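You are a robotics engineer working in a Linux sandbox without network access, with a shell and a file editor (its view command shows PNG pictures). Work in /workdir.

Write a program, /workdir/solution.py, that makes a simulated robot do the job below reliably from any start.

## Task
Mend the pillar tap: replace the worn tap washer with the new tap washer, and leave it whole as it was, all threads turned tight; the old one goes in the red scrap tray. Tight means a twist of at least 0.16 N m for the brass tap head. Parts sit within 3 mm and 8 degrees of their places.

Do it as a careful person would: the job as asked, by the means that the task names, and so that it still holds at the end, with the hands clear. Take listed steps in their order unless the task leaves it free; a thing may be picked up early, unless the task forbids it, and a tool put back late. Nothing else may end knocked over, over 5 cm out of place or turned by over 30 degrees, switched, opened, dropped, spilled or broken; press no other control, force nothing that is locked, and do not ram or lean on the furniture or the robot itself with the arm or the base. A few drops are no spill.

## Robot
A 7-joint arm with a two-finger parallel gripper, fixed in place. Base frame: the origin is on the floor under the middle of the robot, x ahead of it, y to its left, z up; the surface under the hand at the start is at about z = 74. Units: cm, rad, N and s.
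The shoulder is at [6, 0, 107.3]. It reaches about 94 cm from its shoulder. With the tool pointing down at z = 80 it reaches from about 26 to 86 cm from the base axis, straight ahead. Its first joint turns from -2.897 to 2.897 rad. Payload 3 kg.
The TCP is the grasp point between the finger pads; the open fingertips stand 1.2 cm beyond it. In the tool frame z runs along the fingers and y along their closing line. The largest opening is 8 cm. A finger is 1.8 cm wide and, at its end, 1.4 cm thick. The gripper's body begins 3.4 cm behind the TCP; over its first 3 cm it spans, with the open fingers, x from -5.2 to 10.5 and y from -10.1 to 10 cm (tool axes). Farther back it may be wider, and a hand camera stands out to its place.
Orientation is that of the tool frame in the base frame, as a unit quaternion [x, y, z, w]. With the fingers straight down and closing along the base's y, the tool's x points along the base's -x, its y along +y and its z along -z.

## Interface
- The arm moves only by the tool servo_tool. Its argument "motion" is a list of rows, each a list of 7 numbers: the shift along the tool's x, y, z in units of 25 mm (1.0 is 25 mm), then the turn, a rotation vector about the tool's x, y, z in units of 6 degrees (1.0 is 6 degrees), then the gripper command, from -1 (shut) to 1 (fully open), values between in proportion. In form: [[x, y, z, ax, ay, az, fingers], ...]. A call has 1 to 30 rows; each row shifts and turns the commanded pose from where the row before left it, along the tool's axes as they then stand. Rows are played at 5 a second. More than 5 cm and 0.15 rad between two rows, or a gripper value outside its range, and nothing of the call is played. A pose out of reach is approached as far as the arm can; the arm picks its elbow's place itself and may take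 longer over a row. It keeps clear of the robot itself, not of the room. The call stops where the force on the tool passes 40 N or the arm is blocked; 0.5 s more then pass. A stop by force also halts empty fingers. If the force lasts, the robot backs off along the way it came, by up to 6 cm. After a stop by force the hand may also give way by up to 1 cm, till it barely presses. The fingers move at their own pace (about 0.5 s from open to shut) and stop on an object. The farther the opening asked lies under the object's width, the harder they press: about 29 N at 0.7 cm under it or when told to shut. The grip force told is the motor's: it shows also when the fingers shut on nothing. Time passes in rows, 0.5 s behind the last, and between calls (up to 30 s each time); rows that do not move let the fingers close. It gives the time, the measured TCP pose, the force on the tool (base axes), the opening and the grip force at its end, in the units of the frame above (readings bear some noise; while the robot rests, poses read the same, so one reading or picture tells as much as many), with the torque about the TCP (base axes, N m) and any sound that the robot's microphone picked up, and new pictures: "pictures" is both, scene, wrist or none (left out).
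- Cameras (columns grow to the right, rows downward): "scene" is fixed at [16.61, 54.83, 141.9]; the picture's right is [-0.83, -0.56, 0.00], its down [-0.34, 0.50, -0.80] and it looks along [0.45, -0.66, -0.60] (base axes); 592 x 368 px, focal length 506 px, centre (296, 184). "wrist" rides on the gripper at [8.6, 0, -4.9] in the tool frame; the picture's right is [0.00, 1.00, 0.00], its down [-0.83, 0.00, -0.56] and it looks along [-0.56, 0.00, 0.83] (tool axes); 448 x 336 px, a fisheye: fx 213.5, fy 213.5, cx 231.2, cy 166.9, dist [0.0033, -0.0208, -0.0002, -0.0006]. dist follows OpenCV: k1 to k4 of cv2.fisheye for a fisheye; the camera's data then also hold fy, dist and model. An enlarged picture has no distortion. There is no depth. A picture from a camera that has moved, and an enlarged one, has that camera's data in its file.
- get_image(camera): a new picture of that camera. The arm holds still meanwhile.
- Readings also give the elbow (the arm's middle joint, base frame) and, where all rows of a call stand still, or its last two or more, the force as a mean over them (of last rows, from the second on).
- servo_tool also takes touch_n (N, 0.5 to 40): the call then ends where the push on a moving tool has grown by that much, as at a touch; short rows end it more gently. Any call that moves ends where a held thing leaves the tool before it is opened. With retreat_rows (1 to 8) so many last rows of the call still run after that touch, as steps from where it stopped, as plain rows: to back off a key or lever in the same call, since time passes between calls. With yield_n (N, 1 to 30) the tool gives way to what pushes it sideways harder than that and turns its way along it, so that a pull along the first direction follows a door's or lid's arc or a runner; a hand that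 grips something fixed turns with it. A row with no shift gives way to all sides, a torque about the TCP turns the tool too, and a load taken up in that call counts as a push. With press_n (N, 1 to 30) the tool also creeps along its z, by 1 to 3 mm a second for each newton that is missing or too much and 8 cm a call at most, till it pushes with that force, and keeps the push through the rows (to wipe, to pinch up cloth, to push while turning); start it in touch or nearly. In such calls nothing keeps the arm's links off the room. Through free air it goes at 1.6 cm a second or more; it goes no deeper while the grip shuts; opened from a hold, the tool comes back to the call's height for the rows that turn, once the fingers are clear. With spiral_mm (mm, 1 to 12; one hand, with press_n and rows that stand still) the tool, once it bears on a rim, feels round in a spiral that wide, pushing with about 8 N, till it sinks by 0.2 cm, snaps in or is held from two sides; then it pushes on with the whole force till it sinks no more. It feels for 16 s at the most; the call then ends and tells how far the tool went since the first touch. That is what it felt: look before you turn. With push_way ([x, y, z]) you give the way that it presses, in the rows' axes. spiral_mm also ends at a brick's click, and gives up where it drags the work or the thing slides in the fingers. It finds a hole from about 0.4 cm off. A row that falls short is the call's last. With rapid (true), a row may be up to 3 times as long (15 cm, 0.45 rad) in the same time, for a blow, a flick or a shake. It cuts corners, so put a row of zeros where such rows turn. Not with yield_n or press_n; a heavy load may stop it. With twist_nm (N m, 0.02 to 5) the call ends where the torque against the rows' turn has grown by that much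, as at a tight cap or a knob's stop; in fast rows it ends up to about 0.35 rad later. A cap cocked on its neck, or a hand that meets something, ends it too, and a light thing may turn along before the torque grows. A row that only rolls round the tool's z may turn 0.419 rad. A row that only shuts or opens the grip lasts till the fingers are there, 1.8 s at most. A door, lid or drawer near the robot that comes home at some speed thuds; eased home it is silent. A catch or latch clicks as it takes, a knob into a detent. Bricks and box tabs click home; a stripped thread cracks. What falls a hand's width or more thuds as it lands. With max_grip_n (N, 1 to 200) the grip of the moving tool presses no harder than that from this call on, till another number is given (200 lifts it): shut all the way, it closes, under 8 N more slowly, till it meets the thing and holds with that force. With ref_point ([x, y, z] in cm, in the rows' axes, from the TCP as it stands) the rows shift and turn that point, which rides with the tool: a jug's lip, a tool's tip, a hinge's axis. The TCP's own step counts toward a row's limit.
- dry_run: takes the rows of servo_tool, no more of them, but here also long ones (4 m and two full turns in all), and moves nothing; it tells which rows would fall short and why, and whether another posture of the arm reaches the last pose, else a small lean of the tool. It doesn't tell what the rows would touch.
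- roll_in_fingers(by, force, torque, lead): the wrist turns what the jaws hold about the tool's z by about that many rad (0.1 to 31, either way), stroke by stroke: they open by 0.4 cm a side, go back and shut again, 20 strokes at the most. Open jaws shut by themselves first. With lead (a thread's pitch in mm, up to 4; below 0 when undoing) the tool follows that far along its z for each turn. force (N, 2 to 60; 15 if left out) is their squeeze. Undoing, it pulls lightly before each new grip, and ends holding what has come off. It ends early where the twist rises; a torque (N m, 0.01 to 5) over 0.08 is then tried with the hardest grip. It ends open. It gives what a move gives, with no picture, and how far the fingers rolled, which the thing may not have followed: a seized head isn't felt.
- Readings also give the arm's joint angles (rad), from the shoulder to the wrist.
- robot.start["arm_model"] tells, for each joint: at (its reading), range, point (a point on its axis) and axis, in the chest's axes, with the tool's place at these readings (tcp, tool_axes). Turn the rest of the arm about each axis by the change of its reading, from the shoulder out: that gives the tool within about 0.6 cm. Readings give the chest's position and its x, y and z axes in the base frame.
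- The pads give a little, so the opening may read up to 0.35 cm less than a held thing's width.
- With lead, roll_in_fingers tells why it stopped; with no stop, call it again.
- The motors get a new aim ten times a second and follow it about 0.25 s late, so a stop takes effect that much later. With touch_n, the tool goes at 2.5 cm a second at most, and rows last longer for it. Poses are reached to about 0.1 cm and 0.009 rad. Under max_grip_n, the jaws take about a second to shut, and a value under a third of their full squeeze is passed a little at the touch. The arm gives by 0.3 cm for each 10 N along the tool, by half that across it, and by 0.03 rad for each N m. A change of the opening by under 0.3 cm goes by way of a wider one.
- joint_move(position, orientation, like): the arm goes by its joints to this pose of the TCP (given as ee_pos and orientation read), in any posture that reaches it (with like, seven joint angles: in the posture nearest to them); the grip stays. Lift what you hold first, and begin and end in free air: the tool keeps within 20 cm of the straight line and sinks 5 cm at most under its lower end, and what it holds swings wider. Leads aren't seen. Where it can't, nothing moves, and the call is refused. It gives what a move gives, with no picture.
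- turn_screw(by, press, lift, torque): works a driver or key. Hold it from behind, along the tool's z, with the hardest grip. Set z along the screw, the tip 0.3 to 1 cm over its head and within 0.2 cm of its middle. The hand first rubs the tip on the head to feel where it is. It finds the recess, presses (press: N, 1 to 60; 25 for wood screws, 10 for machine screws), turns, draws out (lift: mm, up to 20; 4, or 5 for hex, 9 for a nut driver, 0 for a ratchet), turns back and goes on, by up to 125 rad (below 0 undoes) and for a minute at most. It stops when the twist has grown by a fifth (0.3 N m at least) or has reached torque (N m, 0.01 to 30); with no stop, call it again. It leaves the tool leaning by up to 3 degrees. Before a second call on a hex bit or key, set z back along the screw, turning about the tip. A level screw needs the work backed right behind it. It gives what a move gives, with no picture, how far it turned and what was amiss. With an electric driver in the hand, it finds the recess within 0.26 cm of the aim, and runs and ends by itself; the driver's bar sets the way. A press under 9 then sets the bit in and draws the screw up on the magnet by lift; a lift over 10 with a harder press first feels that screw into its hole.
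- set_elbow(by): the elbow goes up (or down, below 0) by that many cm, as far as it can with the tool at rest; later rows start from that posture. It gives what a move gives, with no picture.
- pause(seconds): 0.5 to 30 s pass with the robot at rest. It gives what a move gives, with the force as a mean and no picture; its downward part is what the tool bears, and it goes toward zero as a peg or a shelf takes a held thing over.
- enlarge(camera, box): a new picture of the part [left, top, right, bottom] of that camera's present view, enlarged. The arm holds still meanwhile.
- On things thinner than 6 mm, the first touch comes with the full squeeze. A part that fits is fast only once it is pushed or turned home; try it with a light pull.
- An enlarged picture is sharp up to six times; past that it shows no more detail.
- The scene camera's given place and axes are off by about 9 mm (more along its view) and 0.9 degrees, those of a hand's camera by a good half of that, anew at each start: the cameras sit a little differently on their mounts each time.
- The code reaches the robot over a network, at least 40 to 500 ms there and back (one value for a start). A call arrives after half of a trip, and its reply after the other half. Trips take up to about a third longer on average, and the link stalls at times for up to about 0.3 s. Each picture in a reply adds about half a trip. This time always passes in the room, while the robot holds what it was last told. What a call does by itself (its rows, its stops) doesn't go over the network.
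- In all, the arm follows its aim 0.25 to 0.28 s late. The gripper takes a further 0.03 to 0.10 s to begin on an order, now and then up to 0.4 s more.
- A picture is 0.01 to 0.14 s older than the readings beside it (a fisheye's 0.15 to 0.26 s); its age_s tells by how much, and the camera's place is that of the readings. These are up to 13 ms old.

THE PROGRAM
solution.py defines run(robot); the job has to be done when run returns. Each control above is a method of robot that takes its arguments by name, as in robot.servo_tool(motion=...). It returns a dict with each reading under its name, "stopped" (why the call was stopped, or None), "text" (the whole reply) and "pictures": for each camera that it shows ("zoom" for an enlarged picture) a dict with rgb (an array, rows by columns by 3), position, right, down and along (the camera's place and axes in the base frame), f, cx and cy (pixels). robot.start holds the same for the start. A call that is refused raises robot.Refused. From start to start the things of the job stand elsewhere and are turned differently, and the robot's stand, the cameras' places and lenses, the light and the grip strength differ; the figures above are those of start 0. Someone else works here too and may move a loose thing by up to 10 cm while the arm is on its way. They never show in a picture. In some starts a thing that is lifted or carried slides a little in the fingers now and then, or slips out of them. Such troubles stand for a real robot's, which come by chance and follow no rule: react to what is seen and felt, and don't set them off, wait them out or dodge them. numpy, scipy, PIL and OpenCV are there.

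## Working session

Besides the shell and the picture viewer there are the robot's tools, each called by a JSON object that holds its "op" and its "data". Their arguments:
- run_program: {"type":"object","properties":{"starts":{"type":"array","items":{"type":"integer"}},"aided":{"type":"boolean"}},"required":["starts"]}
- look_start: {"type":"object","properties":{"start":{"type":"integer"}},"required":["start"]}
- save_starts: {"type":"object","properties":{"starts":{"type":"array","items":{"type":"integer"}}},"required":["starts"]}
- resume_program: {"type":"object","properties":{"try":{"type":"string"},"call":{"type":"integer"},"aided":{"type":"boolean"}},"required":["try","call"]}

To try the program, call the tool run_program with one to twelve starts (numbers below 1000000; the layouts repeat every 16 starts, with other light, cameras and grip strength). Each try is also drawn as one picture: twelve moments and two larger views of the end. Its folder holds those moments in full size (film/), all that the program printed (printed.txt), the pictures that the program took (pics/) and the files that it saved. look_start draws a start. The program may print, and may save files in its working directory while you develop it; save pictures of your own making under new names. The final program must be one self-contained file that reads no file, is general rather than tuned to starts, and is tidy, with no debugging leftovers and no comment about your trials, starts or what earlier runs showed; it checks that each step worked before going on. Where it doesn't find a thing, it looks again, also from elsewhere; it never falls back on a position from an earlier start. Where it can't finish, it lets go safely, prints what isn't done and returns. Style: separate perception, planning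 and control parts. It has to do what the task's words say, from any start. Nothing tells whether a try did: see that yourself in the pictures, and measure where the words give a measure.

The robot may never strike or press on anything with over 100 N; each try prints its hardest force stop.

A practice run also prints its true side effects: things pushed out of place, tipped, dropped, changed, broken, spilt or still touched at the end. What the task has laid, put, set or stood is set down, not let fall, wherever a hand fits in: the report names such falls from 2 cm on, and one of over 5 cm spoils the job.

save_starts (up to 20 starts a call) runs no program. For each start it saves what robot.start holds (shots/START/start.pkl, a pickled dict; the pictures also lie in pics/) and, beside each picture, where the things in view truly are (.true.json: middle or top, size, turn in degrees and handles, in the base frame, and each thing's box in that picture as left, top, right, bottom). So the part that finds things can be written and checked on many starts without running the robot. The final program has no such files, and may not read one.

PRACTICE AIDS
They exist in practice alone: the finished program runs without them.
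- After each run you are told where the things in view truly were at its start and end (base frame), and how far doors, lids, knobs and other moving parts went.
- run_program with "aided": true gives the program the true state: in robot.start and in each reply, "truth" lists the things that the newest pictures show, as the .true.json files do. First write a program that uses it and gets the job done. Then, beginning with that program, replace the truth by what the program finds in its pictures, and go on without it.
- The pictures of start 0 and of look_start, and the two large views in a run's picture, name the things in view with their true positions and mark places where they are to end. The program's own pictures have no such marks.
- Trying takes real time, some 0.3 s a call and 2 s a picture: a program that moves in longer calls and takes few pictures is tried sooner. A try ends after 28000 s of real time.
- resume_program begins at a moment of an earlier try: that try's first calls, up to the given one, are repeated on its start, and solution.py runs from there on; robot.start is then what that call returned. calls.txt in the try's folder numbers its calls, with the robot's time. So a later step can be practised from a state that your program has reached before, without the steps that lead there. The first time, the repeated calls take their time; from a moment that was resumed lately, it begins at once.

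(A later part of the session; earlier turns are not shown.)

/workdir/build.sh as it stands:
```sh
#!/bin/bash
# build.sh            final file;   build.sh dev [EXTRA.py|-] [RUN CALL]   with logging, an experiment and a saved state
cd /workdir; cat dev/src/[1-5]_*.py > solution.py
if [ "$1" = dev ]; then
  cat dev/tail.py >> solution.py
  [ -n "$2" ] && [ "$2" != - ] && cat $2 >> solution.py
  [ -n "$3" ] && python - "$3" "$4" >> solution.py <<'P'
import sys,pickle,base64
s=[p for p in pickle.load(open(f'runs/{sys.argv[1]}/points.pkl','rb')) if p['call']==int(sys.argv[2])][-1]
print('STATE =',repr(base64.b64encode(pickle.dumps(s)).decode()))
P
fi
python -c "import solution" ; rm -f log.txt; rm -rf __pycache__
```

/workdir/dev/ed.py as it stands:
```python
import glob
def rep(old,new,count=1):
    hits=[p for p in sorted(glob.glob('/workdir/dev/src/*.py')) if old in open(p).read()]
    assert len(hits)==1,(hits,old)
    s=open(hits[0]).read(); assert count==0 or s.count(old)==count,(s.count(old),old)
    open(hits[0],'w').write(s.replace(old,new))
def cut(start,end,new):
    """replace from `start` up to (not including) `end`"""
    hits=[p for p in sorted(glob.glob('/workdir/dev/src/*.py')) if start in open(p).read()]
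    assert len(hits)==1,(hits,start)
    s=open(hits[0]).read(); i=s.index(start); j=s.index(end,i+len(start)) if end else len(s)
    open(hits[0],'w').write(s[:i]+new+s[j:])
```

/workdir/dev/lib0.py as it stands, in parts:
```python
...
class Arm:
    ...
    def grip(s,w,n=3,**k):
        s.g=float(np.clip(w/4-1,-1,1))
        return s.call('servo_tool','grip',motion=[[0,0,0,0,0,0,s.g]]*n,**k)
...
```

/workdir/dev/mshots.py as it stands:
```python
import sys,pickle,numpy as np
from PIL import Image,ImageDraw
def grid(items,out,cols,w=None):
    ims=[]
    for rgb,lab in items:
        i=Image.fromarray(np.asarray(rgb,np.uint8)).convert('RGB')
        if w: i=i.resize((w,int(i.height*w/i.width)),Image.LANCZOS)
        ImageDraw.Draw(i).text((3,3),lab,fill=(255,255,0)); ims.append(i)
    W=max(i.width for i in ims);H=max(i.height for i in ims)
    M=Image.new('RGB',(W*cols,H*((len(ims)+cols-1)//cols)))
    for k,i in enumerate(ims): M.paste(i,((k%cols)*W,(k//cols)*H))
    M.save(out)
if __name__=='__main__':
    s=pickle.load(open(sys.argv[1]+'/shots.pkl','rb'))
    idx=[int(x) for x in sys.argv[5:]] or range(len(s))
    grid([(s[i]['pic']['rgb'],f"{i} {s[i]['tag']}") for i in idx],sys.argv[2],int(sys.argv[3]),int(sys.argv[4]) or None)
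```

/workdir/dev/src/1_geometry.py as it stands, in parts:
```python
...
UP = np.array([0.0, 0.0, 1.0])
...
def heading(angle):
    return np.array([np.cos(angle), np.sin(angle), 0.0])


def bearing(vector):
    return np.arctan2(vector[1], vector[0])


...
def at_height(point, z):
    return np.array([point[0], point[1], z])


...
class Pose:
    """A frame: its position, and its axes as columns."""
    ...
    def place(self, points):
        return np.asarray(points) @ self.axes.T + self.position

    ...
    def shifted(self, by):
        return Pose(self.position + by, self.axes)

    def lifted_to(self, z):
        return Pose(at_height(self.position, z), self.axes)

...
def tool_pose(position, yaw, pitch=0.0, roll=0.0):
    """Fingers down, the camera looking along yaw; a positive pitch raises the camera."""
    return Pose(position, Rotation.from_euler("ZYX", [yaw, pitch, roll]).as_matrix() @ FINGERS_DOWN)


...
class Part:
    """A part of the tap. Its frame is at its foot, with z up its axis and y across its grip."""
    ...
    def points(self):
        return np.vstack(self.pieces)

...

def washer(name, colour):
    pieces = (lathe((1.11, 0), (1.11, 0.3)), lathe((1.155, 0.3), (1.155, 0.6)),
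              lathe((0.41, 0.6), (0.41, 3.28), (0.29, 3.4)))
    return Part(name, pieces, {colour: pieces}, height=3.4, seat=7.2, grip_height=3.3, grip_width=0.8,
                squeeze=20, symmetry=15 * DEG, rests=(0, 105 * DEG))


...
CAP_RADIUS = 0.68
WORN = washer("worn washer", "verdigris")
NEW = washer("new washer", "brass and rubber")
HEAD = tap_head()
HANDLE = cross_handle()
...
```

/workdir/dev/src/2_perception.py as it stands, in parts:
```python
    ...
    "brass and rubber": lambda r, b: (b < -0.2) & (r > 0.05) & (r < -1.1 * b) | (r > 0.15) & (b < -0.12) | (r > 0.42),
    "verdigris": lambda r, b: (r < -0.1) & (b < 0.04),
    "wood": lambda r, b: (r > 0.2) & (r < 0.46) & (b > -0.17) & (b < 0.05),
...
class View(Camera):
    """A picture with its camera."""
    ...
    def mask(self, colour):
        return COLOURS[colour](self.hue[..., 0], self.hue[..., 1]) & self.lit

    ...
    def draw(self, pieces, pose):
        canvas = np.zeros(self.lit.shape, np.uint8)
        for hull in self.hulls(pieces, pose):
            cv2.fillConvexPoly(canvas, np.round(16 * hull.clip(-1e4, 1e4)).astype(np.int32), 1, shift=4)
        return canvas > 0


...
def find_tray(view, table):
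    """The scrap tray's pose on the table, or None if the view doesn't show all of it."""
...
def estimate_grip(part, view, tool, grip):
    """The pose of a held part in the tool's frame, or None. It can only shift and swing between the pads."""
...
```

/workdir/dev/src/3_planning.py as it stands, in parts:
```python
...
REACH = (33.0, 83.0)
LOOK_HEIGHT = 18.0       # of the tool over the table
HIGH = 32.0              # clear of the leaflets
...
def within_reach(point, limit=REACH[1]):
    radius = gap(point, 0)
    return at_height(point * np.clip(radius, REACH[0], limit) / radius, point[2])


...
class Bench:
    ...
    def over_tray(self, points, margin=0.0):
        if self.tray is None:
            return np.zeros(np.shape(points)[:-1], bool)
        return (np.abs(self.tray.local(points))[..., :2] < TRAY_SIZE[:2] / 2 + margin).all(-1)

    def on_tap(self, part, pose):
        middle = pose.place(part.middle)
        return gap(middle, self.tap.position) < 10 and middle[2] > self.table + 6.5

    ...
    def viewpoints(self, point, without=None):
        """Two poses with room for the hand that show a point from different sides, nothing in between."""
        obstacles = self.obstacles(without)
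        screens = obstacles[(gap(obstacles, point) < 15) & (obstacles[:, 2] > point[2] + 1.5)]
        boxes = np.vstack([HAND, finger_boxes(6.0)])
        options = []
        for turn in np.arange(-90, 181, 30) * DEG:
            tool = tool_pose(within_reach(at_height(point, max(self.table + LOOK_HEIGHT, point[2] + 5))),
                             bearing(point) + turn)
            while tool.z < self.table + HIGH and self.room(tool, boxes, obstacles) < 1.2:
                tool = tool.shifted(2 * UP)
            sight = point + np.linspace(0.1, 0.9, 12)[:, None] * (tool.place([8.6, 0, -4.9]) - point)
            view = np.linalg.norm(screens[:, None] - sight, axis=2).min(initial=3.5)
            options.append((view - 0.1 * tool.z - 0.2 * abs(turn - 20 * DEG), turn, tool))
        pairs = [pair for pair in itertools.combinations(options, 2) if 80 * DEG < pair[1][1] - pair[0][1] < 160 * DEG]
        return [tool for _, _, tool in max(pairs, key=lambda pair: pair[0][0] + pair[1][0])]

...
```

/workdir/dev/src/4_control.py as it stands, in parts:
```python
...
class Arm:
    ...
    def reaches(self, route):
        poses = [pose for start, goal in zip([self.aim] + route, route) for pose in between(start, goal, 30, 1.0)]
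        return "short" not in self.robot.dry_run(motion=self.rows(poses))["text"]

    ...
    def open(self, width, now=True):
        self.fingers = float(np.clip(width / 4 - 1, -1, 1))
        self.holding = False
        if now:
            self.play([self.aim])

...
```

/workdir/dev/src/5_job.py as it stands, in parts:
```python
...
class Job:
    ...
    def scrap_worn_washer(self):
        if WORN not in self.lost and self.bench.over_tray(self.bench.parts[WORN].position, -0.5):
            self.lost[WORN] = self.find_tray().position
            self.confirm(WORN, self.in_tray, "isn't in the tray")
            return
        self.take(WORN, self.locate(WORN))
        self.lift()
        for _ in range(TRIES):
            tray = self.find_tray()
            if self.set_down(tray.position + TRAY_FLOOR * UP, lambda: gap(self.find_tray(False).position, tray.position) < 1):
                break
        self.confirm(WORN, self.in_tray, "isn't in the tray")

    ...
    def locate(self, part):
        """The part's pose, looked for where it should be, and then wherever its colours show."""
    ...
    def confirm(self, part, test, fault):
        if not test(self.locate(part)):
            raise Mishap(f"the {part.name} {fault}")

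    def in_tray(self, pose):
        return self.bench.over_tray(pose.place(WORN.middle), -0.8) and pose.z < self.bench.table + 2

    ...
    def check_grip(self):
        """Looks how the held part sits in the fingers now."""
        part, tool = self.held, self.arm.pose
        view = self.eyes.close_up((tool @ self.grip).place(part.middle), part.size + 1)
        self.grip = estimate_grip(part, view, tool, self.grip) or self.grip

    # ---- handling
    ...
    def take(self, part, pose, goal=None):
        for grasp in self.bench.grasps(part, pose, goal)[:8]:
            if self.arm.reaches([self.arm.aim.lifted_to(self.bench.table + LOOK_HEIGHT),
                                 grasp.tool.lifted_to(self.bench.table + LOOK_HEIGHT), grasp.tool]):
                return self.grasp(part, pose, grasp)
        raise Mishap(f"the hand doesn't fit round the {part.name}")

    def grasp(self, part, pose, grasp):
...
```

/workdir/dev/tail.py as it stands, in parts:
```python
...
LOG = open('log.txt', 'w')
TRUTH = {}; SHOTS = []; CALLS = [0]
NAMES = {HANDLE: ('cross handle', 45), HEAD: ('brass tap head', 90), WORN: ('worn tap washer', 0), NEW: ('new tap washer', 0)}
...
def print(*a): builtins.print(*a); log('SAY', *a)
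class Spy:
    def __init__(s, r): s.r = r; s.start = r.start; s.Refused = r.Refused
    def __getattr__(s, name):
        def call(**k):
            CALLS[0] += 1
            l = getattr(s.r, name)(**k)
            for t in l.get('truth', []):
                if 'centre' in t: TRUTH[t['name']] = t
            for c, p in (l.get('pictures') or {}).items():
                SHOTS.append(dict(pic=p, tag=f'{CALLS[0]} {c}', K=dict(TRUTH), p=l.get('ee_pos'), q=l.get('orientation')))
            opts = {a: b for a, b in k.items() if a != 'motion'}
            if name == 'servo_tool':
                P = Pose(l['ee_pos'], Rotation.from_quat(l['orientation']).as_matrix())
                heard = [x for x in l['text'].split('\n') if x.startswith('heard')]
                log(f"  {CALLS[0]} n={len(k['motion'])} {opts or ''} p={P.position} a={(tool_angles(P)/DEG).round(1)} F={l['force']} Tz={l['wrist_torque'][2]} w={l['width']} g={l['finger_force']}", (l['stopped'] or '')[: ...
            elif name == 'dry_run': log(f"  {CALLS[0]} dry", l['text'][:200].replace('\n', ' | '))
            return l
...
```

View /workdir/tmp/m.png

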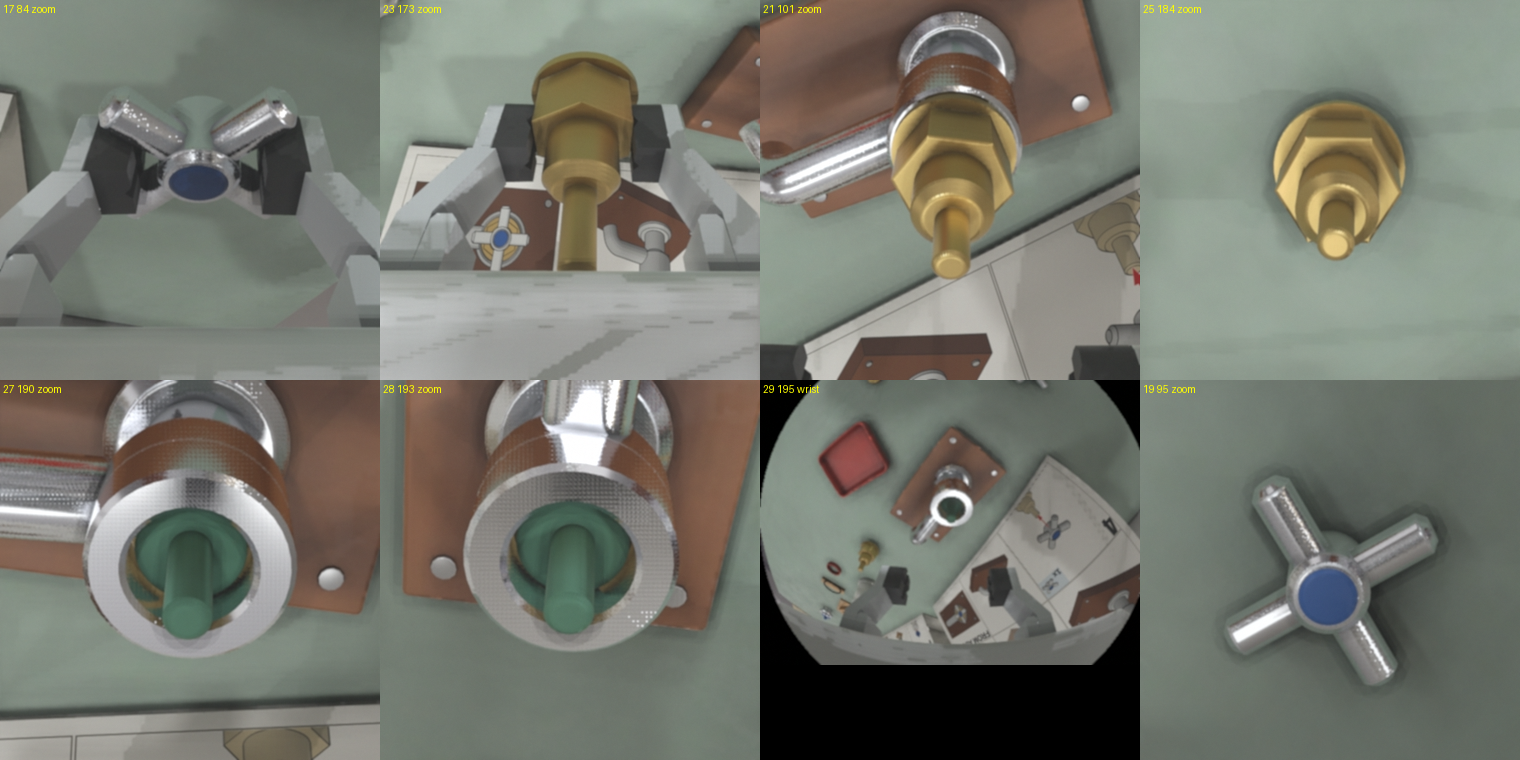

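```bash
cd /workdir && python - <<'P'
import sys; sys.path.insert(0,'dev')
from ed import *
rep("LOOK_HEIGHT = 18.0       # of the tool over the table","LOOK_HEIGHT = 13.0       # of the tool over the table")
rep("""            tool = tool_pose(within_reach(at_height(point, max(self.table + LOOK_HEIGHT, point[2] + 5))),
                             bearing(point) + turn)
""","""            yaw = bearing(point) + turn
            tool = tool_pose(within_reach(at_height(point - 2 * heading(yaw), max(self.table + LOOK_HEIGHT, point[2] + 4.5))), yaw)
""")
rep("""            if self.arm.reaches([self.arm.aim.lifted_to(self.bench.table + LOOK_HEIGHT),
                                 grasp.tool.lifted_to(self.bench.table + LOOK_HEIGHT), grasp.tool]):""",
"""            if self.arm.reaches([grasp.tool.shifted(8 * UP), grasp.tool]):""")
rep("""        self.grip = estimate_grip(part, view, tool, self.grip) or self.grip
""","""        seen = estimate_grip(part, view, tool, self.grip)
        if seen is not None and np.linalg.norm(seen.place(part.points) - self.grip.place(part.points), axis=1).max() > 0.7:
            self.grip = seen
""")
rep("""        if WORN not in self.lost and self.bench.over_tray(self.bench.parts[WORN].position, -0.5):
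            self.lost[WORN] = self.find_tray().position
            self.confirm(WORN, self.in_tray, "isn't in the tray")
            return
        self.take(WORN, self.locate(WORN))
""","""        pose = self.locate(WORN)
        if not self.bench.on_tap(WORN, pose):
            self.find_tray()
            if self.in_tray(pose):
                return
        self.take(WORN, pose)
""")
s=open('dev/tail.py').read()
s=s.replace("            CALLS[0] += 1\n","            CALLS[0] += 1\n            if CALLS[0] > MAXCALLS: raise RuntimeError('too many calls')\n").replace("TRUTH = {}; SHOTS","MAXCALLS = 700; TRUTH = {}; SHOTS")
s=s.replace("SHOTS.append(dict(pic=p, tag=f'{CALLS[0]} {c}', K=dict(TRUTH), p=l.get('ee_pos'), q=l.get('orientation')))","SHOTS.append(dict(pic=p, tag=f'{CALLS[0]} {c}', K=dict(TRUTH), p=s.last['ee_pos'], q=s.last['orientation']))")
s=s.replace("            for t in l.get('truth', []):","            if l.get('ee_pos') is not None: s.last = l\n            for t in l.get('truth', []):").replace("s.start = r.start;","s.last = s.start = r.start;")
open('dev/tail.py','w').write(s)
P
bash build.sh dev - 017_start0 187
```

```text
(no output)
```

{"op": "resume_program", "data": {"try": "017_start0", "call": 187, "aided": true}}

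```text
start 0: the program ran to its end; ended at 871 s after 379 calls; force stops 0; side effects: none; picture: runs/018_start0/film.png
truly, at the start (base frame, cm): new tap washer middle [49.8, 14.9, 75.7], turned 68.0 degrees; brass tap head middle [66.8, 9.0, 85.1], turned -90.0 degrees; cross handle middle [66.8, 9.0, 88.2], turned -90.0 degrees; scrap tray top [53.3, 2.9, 74.4], turned -118.0 degrees; red scrap tray middle [53.3, 2.9, 74.9], turned -118.0 degrees; red seal middle [56.8, -25.5, 74.6], turned -90.0 degrees; trap body middle [68.2, -24.5, 77.6], turned 0.0 degrees
truly, at the end (base frame, cm): new tap washer middle [49.8, 14.9, 75.7], turned 68.0 degrees; brass tap head middle [62.7, -11.2, 77.1], turned 170.0 degrees; cross handle middle [64.7, 27.1, 75.0], turned -97.0 degrees; worn tap washer middle [52.6, 2.9, 76.1], turned -104.0 degrees; scrap tray top [53.3, 3.0, 74.4], turned -118.0 degrees; red seal middle [56.8, -25.5, 74.6], turned -90.0 degrees; trap body middle [68.2, -24.5, 77.6], turned 0.0 degrees; red scrap tray middle [53.3, 3.0, 74.9], turned -118.0 degrees; black sealing ring middle [57.8, -35.0, 75.2], turned -90.0 degrees; seal rest middle [57.8, -35.0, 74.5], turned -90.0 degrees; trap bottom middle [67.8, -35.0, 76.6], turned -90.0 degrees
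While trying to put the worn washer in the scrap tray: the worn washer isn't in sight
While trying to put the worn washer in the scrap tray: the worn washer isn't in sight
While trying to put the worn washer in the scrap tray: the worn washer isn't in sight
While trying to put the worn washer in the scrap tray: the worn washer isn't in sight
While trying to put the worn washer in the scrap tray: the worn washer isn't in sight
While trying to put the worn washer in the scrap tray: the worn washer isn't in sight
While trying to put the worn washer in the scrap tray: the worn washer isn't in sight
While trying to put the worn washer in the scrap tray: the worn washer isn't in sight
Not done: put the worn washer in the scrap tray; put the new washer in; screw the head in tight; push the handle on; see that the worn washer is still in the tray
```

```bash
cd /workdir && head -60 runs/018_start0/log.txt | cut -c1-200; python dev/mshots.py runs/018_start0 tmp/m.png 4 380 0 1 2 3 4 5 6 7
```

```text
STEP put the worn washer in the scrap tray POINT call=187 t=230.9
  188 n=6  p=[65.53 10.57 92.07] a=[-51.6  -0.2  -0.2] F=[0.1, 0.1, -0.4] Tz=0.04 w=4.8 g=0.0 
  189 n=2  p=[65.27 10.35 87.6 ] a=[-51.6  -0.3  -0. ] F=[-0.3, 0.1, -0.5] Tz=-0.02 w=4.8 g=0.2 
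  192 n=13  p=[65.09  7.73 87.45] a=[38.7 -0.1 -0.3] F=[-0.4, -0.2, 0.0] Tz=-0.01 w=4.8 g=0.1 
EST worn washer at call 194 [66.81  8.87 81.21] err=[-0.09  0.03  0.01] tilt=2.3/0 dyaw=1.5 match=0.96 0.2s
  195 dry every row is in reach
  196 n=1  p=[65.09  7.73 87.48] a=[38.4 -0.1 -0.3] F=[0.3, 0.4, 0.5] Tz=-0.02 w=2.59 g=0.2 
  197 n=1  p=[65.11  7.7  88.27] a=[38.4 -0.2 -0.3] F=[-0.6, 0.4, -0.4] Tz=-0.01 w=2.59 g=0.1 
  198 n=1  p=[66.66  8.74 88.18] a=[33.5 -0.2 -0.3] F=[-0.1, -0.3, 0.1] Tz=-0.02 w=2.59 g=0.0 
  199 n=3  p=[66.73  8.77 86.75] a=[33.5 -0.  -0.3] F=[-1.4, 0.9, 0.4] Tz=0.01 w=2.59 g=0.0 
  200 n=1  p=[66.76  8.9  86.63] a=[32.9  0.1 -0.2] F=[-0.8, -0.1, 0.0] Tz=0.01 w=2.59 g=0.1 
  201 n=1  p=[66.8   9.02 86.64] a=[32.4 -0.  -0.3] F=[-0.5, 0.7, -1.3] Tz=0.01 w=2.59 g=0.0 
  202 n=5 {'touch_n': 6} p=[66.78  9.13 84.53] a=[32.5 -0.  -0.3] F=[0.3, -1.0, 0.1] Tz=0.01 w=2.59 g=0.0 
  203 n=1  p=[66.79  9.11 84.55] a=[32.5 -0.  -0.3] F=[-0.3, -0.4, -0.2] Tz=0.01 w=2.59 g=0.0 
  204 n=1  p=[66.89  8.95 84.54] a=[32.4  0.   0.4] F=[0.1, 1.0, 0.5] Tz=0.01 w=2.59 g=0.1 
  205 n=1  p=[66.74  9.05 84.53] a=[32.5 -0.1 -0.1] F=[-0.3, 0.5, -0.2] Tz=0.01 w=2.59 g=0.1 
  206 n=1  p=[66.81  9.09 84.53] a=[32.5  0.1 -0.2] F=[-0.5, 0.3, -0.6] Tz=0.01 w=2.59 g=0.1 
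  207 n=3 {'max_grip_n': 20} p=[66.84  9.06 84.53] a=[32.5  0.1 -0.2] F=[0.1, -0.5, -0.1] Tz=0.02 w=0.82 g=21.0 
  208 n=8  p=[66.75  8.95 86.61] a=[32.5  0.1 -0.2] F=[0.6, -0.1, -0.4] Tz=0.0 w=0.82 g=20.9 
  209 n=2  p=[66.85  9.04 88.09] a=[32.5  0.1 -0.2] F=[-1.4, 0.1, -0.6] Tz=0.01 w=0.82 g=20.9 
  210 n=17  p=[53.17  4.89 88.2 ] a=[-86.5  -0.1  -0.1] F=[-0.1, -0.7, -0.3] Tz=0.01 w=0.82 g=21.1 
  211 n=1  p=[53.21  4.89 87.04] a=[-86.6  -0.2  -0. ] F=[-0.3, -0.6, -0.5] Tz=0.03 w=0.82 g=20.3 
  213 n=15  p=[53.38  3.09 87.05] a=[17.8  0.1  0.1] F=[-0.1, -0.5, -0.5] Tz=-0.02 w=0.82 g=21.1 
  214 n=1  p=[53.25  3.14 85.84] a=[18.3  0.2  0.1] F=[-0.1, -0.6, 0.6] Tz=-0.03 w=0.82 g=21.2 
GRIP worn washer at call 216 shift=[-0.68  0.02  0.47] swing=[ 0.27  2.77 -0.08] new err=[ 0.63  0.26 -0.55] tilt=3.0/0 dyaw=2.3 old err=[-0.    0.03 -0.08] tilt=0.3/0 dyaw=2.3 match=0.88 0.1s
  218 n=1  p=[53.16  3.07 86.35] a=[18.3  0.1  0.1] F=[-0.1, -0.4, 0.2] Tz=-0.02 w=0.82 g=21.1 
  219 n=1  p=[52.63  2.83 86.33] a=[18.3  0.1  0.1] F=[-0.1, -0.4, -0.5] Tz=0.02 w=0.82 g=20.4 
  220 n=5  p=[52.59  2.84 79.85] a=[18.3  0.2  0.1] F=[0.4, 0.7, 0.2] Tz=0.02 w=0.82 g=21.1 
  221 n=14 {'touch_n': 2.5} p=[52.62  2.89 77.71] a=[18.3  0.1  0.1] F=[-0.3, -0.9, 0.4] Tz=0.01 w=0.82 g=20.9 stopped in row 14: the force on the tool changed by as much as was ask
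  222 n=1  p=[52.61  2.89 77.7 ] a=[18.3  0.1  0.2] F=[0.1, -1.4, 0.1] Tz=-0.03 w=2.61 g=0.1 
  223 n=2  p=[52.71  2.93 79.7 ] a=[18.3  0.1  0.2] F=[0.7, 0.3, 0.1] Tz=0.02 w=2.61 g=0.0 
  224 n=2  p=[52.52  2.77 86.75] a=[18.3 -0.   0.1] F=[-0.7, 0.6, -0.3] Tz=-0.01 w=2.61 g=0.1 
  225 n=7  p=[51.52  4.12 87.04] a=[-26.7  -0.1  -0.1] F=[-0.5, -0.4, -0.1] Tz=0.0 w=2.61 g=0.0 
  228 n=13  p=[52.55  1.42 87.04] a=[63.5 -0.  -0.2] F=[-0.1, 0.0, -0.2] Tz=0.02 w=2.61 g=0.0 
EST worn washer at call 230 None  match=0.67 3.5s
  231 n=21  p=[53.16  5.09 87.  ] a=[-86.7  -0.1  -0.1] F=[0.0, 0.0, 0.4] Tz=0.04 w=2.61 g=0.0 
  233 n=5  p=[51.34  5.15 86.96] a=[-56.5  -0.1   0.1] F=[0.0, -0.6, -0.5] Tz=0.01 w=2.61 g=0.2 
  236 n=13  p=[50.8   2.23 87.05] a=[33.6 -0.1 -0. ] F=[-0.2, 0.4, 0.8] Tz=-0.02 w=2.61 g=0.0 
EST worn washer at call 238 None  match=0.59 2.7s
  239 n=1  p=[50.82  2.26 87.53] a=[33.4 -0.1 -0. ] F=[-0.6, -0.7, 0.1] Tz=-0.01 w=2.61 g=0.0 
  240 n=4  p=[65.22  7.97 87.67] a=[37.8  0.3 -0. ] F=[0.0, 0.4, -1.0] Tz=0.03 w=2.61 g=0.2 
  243 n=13  p=[65.57 10.76 87.47] a=[-52.5  -0.    0.3] F=[-0.7, 0.8, -0.2] Tz=0.03 w=2.61 g=0.0 
EST worn washer at call 245 None  match=0.59 0.0s
  247 n=5  p=[ 65.54  10.49 106.01] a=[-52.3  -0.1  -0.1] F=[0.2, -0.2, -0.2] Tz=0.0 w=2.61 g=0.1 
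  248 n=9  p=[ 49.8    8.3  105.95] a=[ 9.2 -0.4 -0.3] F=[0.2, -0.4, 0.0] Tz=0.02 w=2.61 g=0.0 
  250 n=11  p=[ 62.61  10.31 106.04] a=[-70.8   0.2   0. ] F=[0.2, -0.4, 0.2] Tz=-0.01 w=2.61 g=0.0 
  252 n=22  p=[ 62.63  10.23 106.07] a=[89.2  0.2 -0. ] F=[0.8, 0.3, 0.3] Tz=-0.03 w=2.61 g=0.1 
  254 n=11  p=[ 50.82   7.06 105.9 ] a=[ 7.6 -0.3 -0.3] F=[0.2, 0.8, -0.1] Tz=0.01 w=2.61 g=0.0 
  256 n=11  p=[ 63.75   8.78 106.13] a=[-72.3  -0.3   0.1] F=[-0.9, -0.2, 1.0] Tz=0.01 w=2.61 g=0.0 
  258 n=22  p=[ 63.91   8.72 105.99] a=[88.1  0.2  0.2] F=[0.2, 0.1, -1.1] Tz=-0.02 w=2.61 g=0.0 
  260 n=9  p=[ 33.37  20.54 105.8 ] a=[30.9 -0.1 -0.1] F=[-0.3, -0.8, 1.0] Tz=-0.01 w=2.61 g=0.1 
  262 n=11  p=[ 44.74  27.31 105.91] a=[-48.9  -0.2  -0.4] F=[0.4, -1.0, 0.1] Tz=0.0 w=2.61 g=0.0 
  264 n=22  p=[ 44.59  27.2  105.91] a=[111.3   0.2  -0.1] F=[0.1, 0.7, -0.9] Tz=-0.01 w=2.61 g=0.0 
  266 n=18  p=[ 37.61 -10.31 106.09] a=[-16.   -0.3  -0.2] F=[-0.5, -0.2, -0.1] Tz=0.01 w=2.61 g=0.1 
  268 n=11  p=[ 50.01 -13.93 105.99] a=[-96.1  -0.1   0.4] F=[0.4, 0.2, 0.0] Tz=-0.03 w=2.61 g=0.1 
  270 n=22  p=[ 50.08 -13.94 106.02] a=[64.  -0.1  0.1] F=[-0.3, 0.2, 0.3] Tz=-0.01 w=2.61 g=0.1 
SAY While trying to put the worn washer in the scrap tray: the worn washer isn't in sight
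STEP put the worn washer in the scrap tray POINT call=271 t=359.0
  272 n=21  p=[ 53.05   5.18 106.09] a=[-86.9  -0.2   0.1] F=[0.0, -0.6, 0.0] Tz=-0.01 w=2.61 g=0.1 
  273 n=5  p=[52.84  5.16 86.94] a=[-86.8  -0.3   0.2] F=[0.7, -0.4, 0.2] Tz=0.02 w=2.61 g=0.2 
```

View /workdir/tmp/m.png

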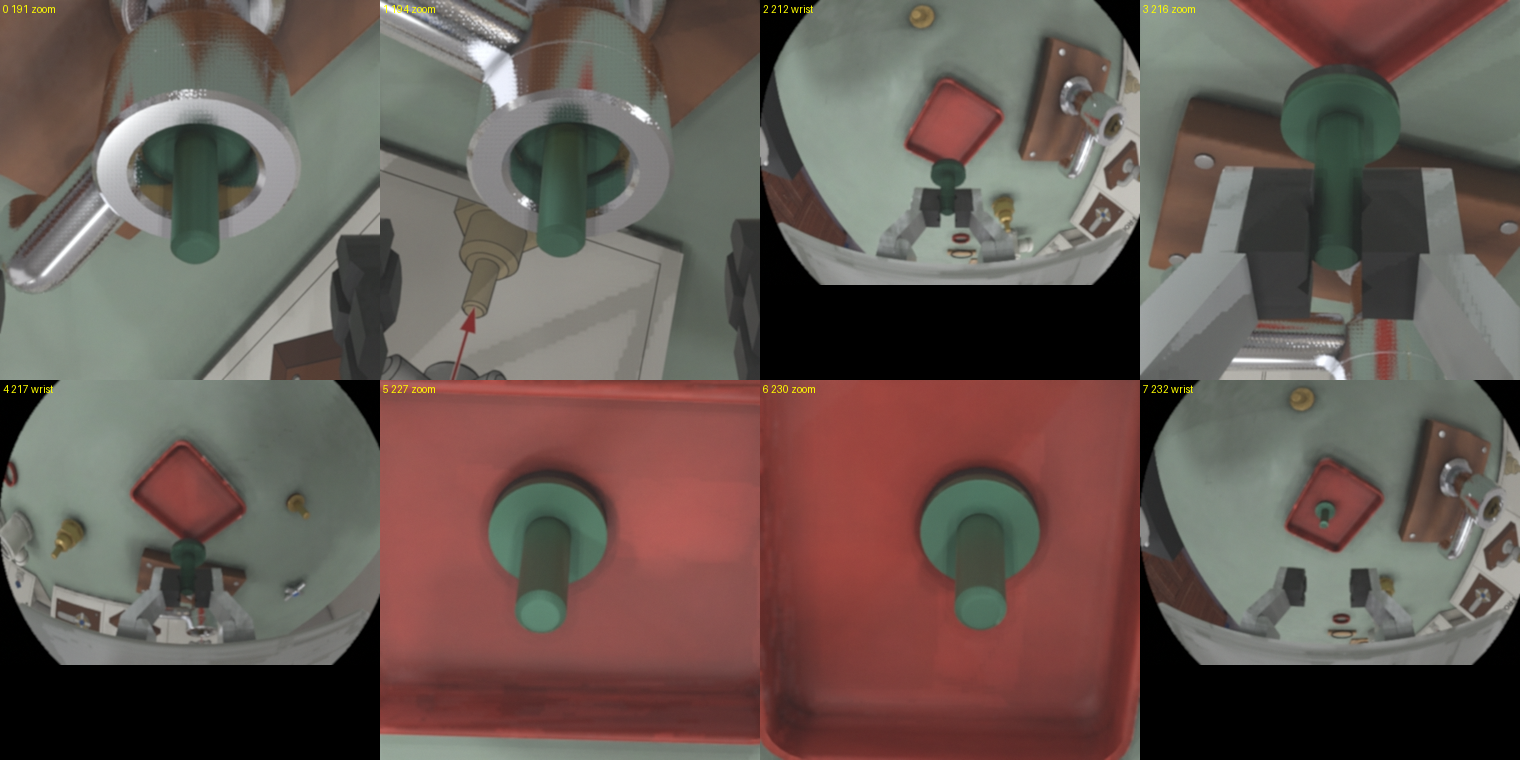

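```bash
cd /workdir && cat > dev/hdr.py <<'P'
import sys,pickle,glob,numpy as np
sys.path.insert(0,'/workdir/dev')
exec(''.join(open(f).read() for f in sorted(glob.glob('/workdir/dev/src/[1-3]_*.py'))))
from mshots import grid
np.set_printoptions(precision=2, suppress=True, linewidth=220)
NAMES = {HANDLE: ('cross handle', 45), HEAD: ('brass tap head', 90), WORN: ('worn tap washer', 0), NEW: ('new tap washer', 0)}
def load(run):
    d=glob.glob(f'/workdir/runs/{run}*')[0]
    S=pickle.load(open(d+'/shots.pkl','rb')); P=pickle.load(open(d+'/points.pkl','rb'))[-1]
    for s in S:
        cam='scene' if 'scene' in s['tag'] else 'wrist'
        s['view']=View(s['pic'],P['hues'][cam],Pose(*P['mount']) if cam=='wrist' else Pose([0,0,0]))
        s['call']=int(s['tag'].split()[0])
        if s.get('p') is not None: s['tool']=Pose(s['p'],Rotation.from_quat(s['q']).as_matrix())
    return S,P
def overlay(s,part=None,pose=None,colour=None):
    rgb=np.array(s['pic']['rgb'],np.uint8).copy(); v=s['view']
    if colour:
        m=v.mask(colour).astype(np.uint8); c,_=cv2.findContours(m,cv2.RETR_LIST,cv2.CHAIN_APPROX_NONE); cv2.drawContours(rgb,c,-1,(255,0,255),1)
    if pose is not None:
        m=v.draw(part.looks[colour] if colour in part.looks else part.pieces,pose).astype(np.uint8); c,_=cv2.findContours(m,cv2.RETR_LIST,cv2.CHAIN_APPROX_NONE); cv2.drawContours(rgb,c,-1,(255,255,0),1)
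    return rgb,s['tag']
P
cat > tmp/a.py <<'P'
exec(open('/workdir/dev/hdr.py').read())
S,P=load('018')
for i,pts in ((5,[(168,160),(150,170),(186,170),(168,130),(165,190),(160,230),(168,98),(168,86),(60,200),(168,78),(100,340)]),(3,[(200,72),(200,90),(200,190),(200,250)])):
    v=S[i]['view'];k=v.lit.shape[1]/380
    for x,y in pts: print(i,(x,y),v.hue[int(y*k),int(x*k)],S[i]['pic']['rgb'][int(y*k),int(x*k)])
print(v.lit.shape)
grid([overlay(S[i],colour='verdigris') for i in (0,3,5,6)],'tmp/m.png',4,380)
P
python tmp/a.py
```

```text
5 (168, 160) [-0.1  -0.12] [61 74 60]
5 (150, 170) [-0.02 -0.1 ] [71 79 66]
5 (186, 170) [ 0.01 -0.11] [65 71 58]
5 (168, 130) [-0.24 -0.08] [67 94 80]
5 (165, 190) [-0.   -0.09] [67 74 62]
5 (160, 230) [-0.26 -0.08] [ 93 133 113]
5 (168, 98) [ 0.21 -0.04] [63 56 49]
5 (168, 86) [0.62 0.05] [89 51 50]
5 (60, 200) [0.66 0.04] [149  83  80]
5 (168, 78) [0.7  0.01] [112  59  55]
5 (100, 340) [0.78 0.03] [117  57  54]
3 (200, 72) [0.05 0.01] [58 60 57]
3 (200, 90) [-0.23 -0.09] [55 76 64]
3 (200, 190) [-0.22 -0.11] [52 72 59]
3 (200, 250) [-0.19 -0.09] [57 76 64]
(448, 448)
```

View /workdir/tmp/m.png

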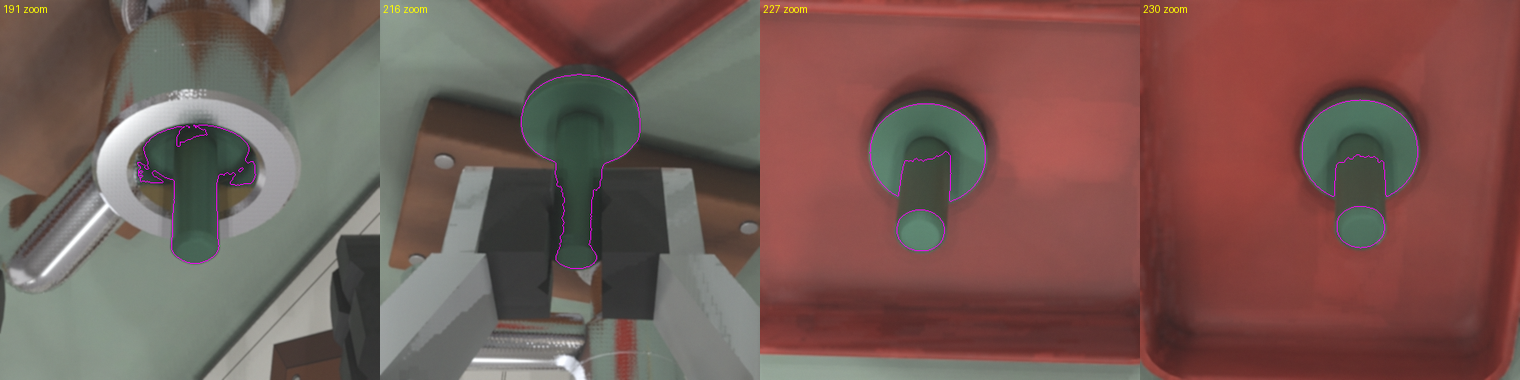

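```bash
cd /workdir && python - <<'P'
import sys; sys.path.insert(0,'dev')
from ed import *
rep('''"verdigris": lambda r, b: (r < -0.1) & (b < 0.04),''','''"verdigris": lambda r, b: (r < -0.1) & (b < 0.04) | (r < 0.1) & (abs(b + 0.12) < 0.06),''')
rep('''def washer(name, colour):''','''def washer(name, colour, rubber_shows):''')
rep('''    return Part(name, pieces, {colour: pieces}, height=3.4, seat=7.2, grip_height=3.3, grip_width=0.8,
                squeeze=20,''','''    looks = {colour: pieces if rubber_shows else pieces[1:]}
    return Part(name, pieces, looks, height=3.4, seat=7.2, grip_height=3.3, grip_width=0.8,
                squeeze=20,''')
rep('washer("worn washer", "verdigris")','washer("worn washer", "verdigris", rubber_shows=False)')
rep('washer("new washer", "brass and rubber")','washer("new washer", "brass and rubber", rubber_shows=True)')
P
cat > tmp/a.py <<'P'
exec(open('/workdir/dev/hdr.py').read())
S,P=load('018')
grid([overlay(S[i],colour='verdigris') for i in (0,1,3,5,6,2,4,7)],'tmp/m.png',4,380)
P
python tmp/a.py
```

```text
(no output)
```

View /workdir/tmp/m.png

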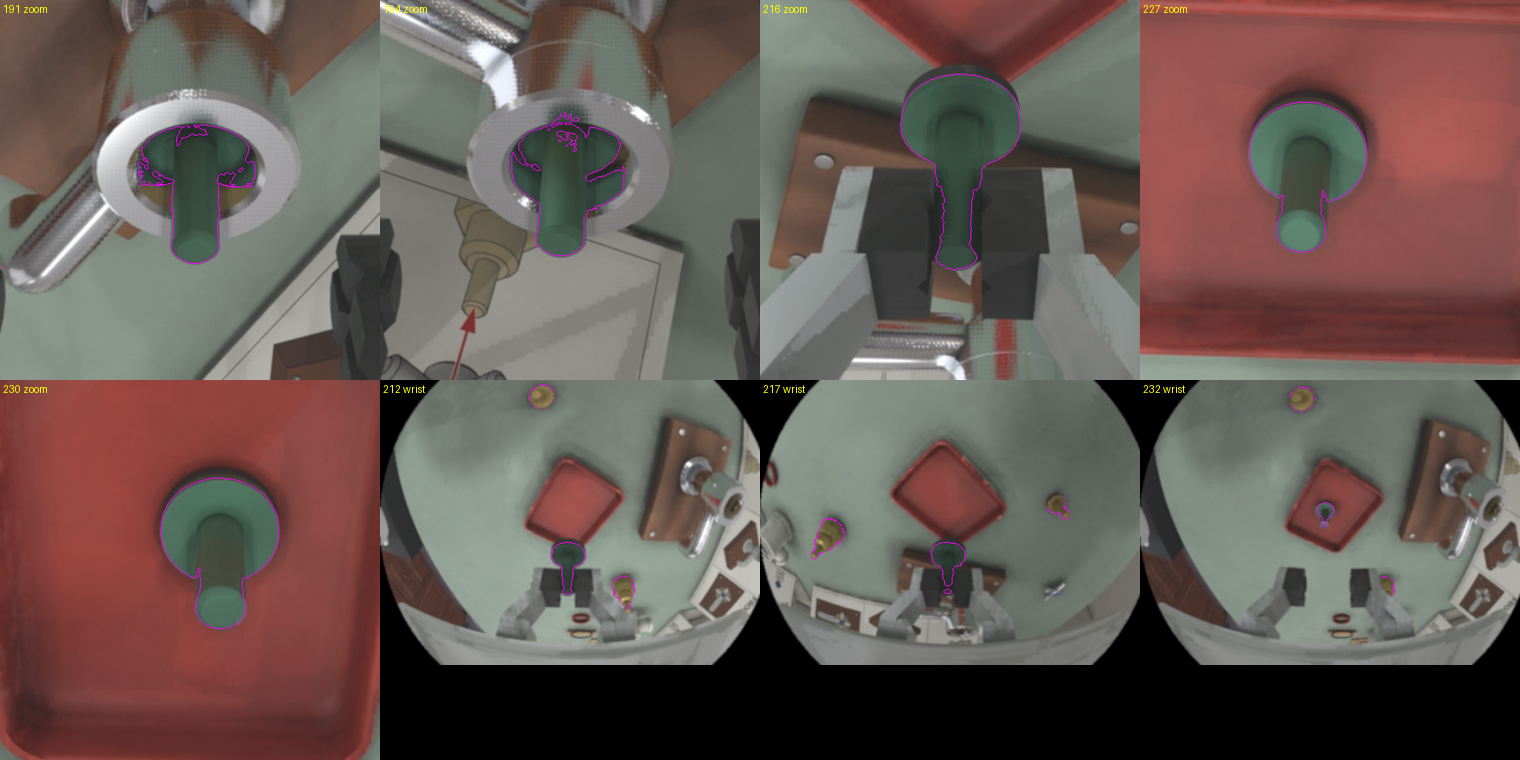

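```bash
cd /workdir && bash build.sh dev - 018_start0 271
```

```text
(no output)
```

{"op": "resume_program", "data": {"try": "018_start0", "call": 271, "aided": true}}

```text
start 0: the program ran to its end; ended at 1135 s after 429 calls; force stops 0; side effects: none; picture: runs/019_start0/film.png
truly, at the start (base frame, cm): new tap washer middle [49.8, 14.9, 75.7], turned 68.0 degrees; brass tap head middle [66.8, 9.0, 85.1], turned -90.0 degrees; cross handle middle [66.8, 9.0, 88.2], turned -90.0 degrees; scrap tray top [53.3, 2.9, 74.4], turned -118.0 degrees; red scrap tray middle [53.3, 2.9, 74.9], turned -118.0 degrees; red seal middle [56.8, -25.5, 74.6], turned -90.0 degrees; trap body middle [68.2, -24.5, 77.6], turned 0.0 degrees
truly, at the end (base frame, cm): new tap washer middle [66.8, 9.0, 82.9], turned 46.0 degrees; brass tap head middle [62.7, -11.2, 77.1], turned 170.0 degrees; cross handle middle [64.7, 27.1, 75.0], turned -97.0 degrees; worn tap washer middle [52.6, 2.9, 76.1], turned -104.0 degrees; scrap tray top [53.3, 2.9, 74.4], turned -118.0 degrees; red scrap tray middle [53.3, 2.9, 74.9], turned -118.0 degrees; tap leaflet middle [88.3, 1.8, 87.3], turned -78.0 degrees; trap body middle [68.2, -24.5, 77.6], turned 0.0 degrees; red seal middle [56.8, -25.5, 74.6], turned -90.0 degrees; trap bottom middle [67.8, -35.0, 76.6], turned -90.0 degrees
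While trying to put the new washer in: the new washer isn't in sight
While trying to put the new washer in: the new washer isn't in sight
Traceback (most recent call last):
  File "solution.py", line 1424, in run
    EXPERIMENT(job) if EXPERIMENT else job.run()
                                       ~~~~~~~^^
  File "solution.py", line 913, in run
    while steps and self.persist(*steps[0]):
                    ~~~~~~~~~~~~^^^^^^^^^^^
  File "solution.py", line 1411, in persist
    STEP[0] = name; return _persist(job, name, step)
                           ~~~~~~~~^^^^^^^^^^^^^^^^^
  File "solution.py", line 923, in persist
    step()
    ~~~~^^
  File "solution.py", line 1020, in fit_new_washer
    pose = self.locate(NEW)
  File "solution.py", line 1131, in locate
    pose = self.inspect(part, place)
  File "solution.py", line 1143, in inspect
    views.append(self.eyes.close_up(near, part.size + (1.5 if expected else 3.5)))
                 ~~~~~~~~~~~~~~~~~~^^^^^^^^^^^^^^^^^^^^^^^^^^^^^^^^^^^^^^^^^^^^^^
  File "solution.py", line 884, in close_up
    return self.view(self.robot.enlarge(camera="wrist", box=box)["pictures"]["zoom"], "wrist")
                     ~~~~~~~~~~~~~~~~~~^^^^^^^^^^^^^^^^^^^^^^^^^
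  File "solution.py", line 1358, in call
    if CALLS[0] > MAXCALLS: raise RuntimeError('too many calls')
                            ^^^^^^^^^^^^^^^^^^^^^^^^^^^^^^^^^^^^
RuntimeError: too many calls
```

```bash
cd /workdir && grep -v '^  ' runs/019_start0/log.txt | head -12 | cut -c1-200; grep -A8 'GRIP new' runs/019_start0/log.txt | head -20 | cut -c1-200;  python dev/mshots.py runs/019_start0 tmp/m.png 4 380 4 5 6 7 8 9 10 11
```

```text
STEP put the worn washer in the scrap tray POINT call=271 t=358.5
EST worn washer at call 280 [52.55  2.99 74.39] err=[-0.04  0.08 -0.01] tilt=0.3/0 dyaw=0.6 match=0.87 2.2s
STEP put the new washer in POINT call=282 t=377.4
EST new washer at call 288 [49.75 14.96 74.01] err=[-0.06  0.06  0.01] tilt=0.2/0 dyaw=7.5 match=0.98 0.2s
GRIP new washer at call 311 shift=[-0.13  0.04  0.1 ] swing=[-0.05  0.31 -0.  ] new err=[ 0.05  0.09 -0.13] tilt=0.5/1 dyaw=7.1 old err=[-0.06  0.03 -0.03] tilt=0.2/1 dyaw=7.1 match=0.87 0.1s
EST new washer at call 325 None  match=0.16 2.3s
EST new washer at call 335 None  match=0.07 2.3s
EST new washer at call 342 None  match=0.25 1.9s
EST new washer at call 350 None  match=0.25 0.0s
EST new washer at call 356 None  match=0.33 6.9s
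EST new washer at call 367 None  match=0.33 0.0s
EST new washer at call 379 None  match=0.24 6.5s
GRIP new washer at call 311 shift=[-0.13  0.04  0.1 ] swing=[-0.05  0.31 -0.  ] new err=[ 0.05  0.09 -0.13] tilt=0.5/1 dyaw=7.1 old err=[-0.06  0.03 -0.03] tilt=0.2/1 dyaw=7.1 match=0.87 0.1s
  312 n=5  p=[66.96  9.05 86.54] a=[ 7.9 -0.1  0.1] F=[-0.8, 0.4, -0.4] Tz=-0.05 w=0.79 g=20.5 
  313 n=1  p=[66.81  9.1  86.56] a=[ 7.9 -0.1 -0. ] F=[-0.3, 0.4, -0.7] Tz=0.0 w=0.79 g=20.2 
  314 n=1  p=[66.64  9.15 86.68] a=[ 7.9 -0.1  0.1] F=[0.0, 1.3, -0.5] Tz=0.0 w=0.79 g=20.1 
  315 n=1  p=[66.72  9.03 86.64] a=[ 7.9 -0.1  0.1] F=[-1.2, -0.3, -1.0] Tz=0.02 w=0.79 g=20.6 
  316 n=25 {'press_n': 4, 'yield_n': 1} p=[66.76  9.04 84.52] a=[ 7.5 -0.1  0.1] F=[-0.5, 0.0, 3.7] Tz=0.02 w=0.78 g=21.0 
  317 n=1  p=[66.77  9.04 84.42] a=[ 7.5 -0.1  0.1] F=[-0.3, 0.7, -0.1] Tz=-0.01 w=2.6 g=0.1 
  318 n=2  p=[66.68  9.15 86.95] a=[ 7.5 -0.1 -0. ] F=[-1.1, 0.5, 0.1] Tz=0.01 w=2.6 g=0.1 
  319 n=1  p=[66.65  9.17 87.15] a=[ 7.5 -0.1  0.1] F=[0.2, 0.4, -0.1] Tz=-0.03 w=2.6 g=0.2 
```

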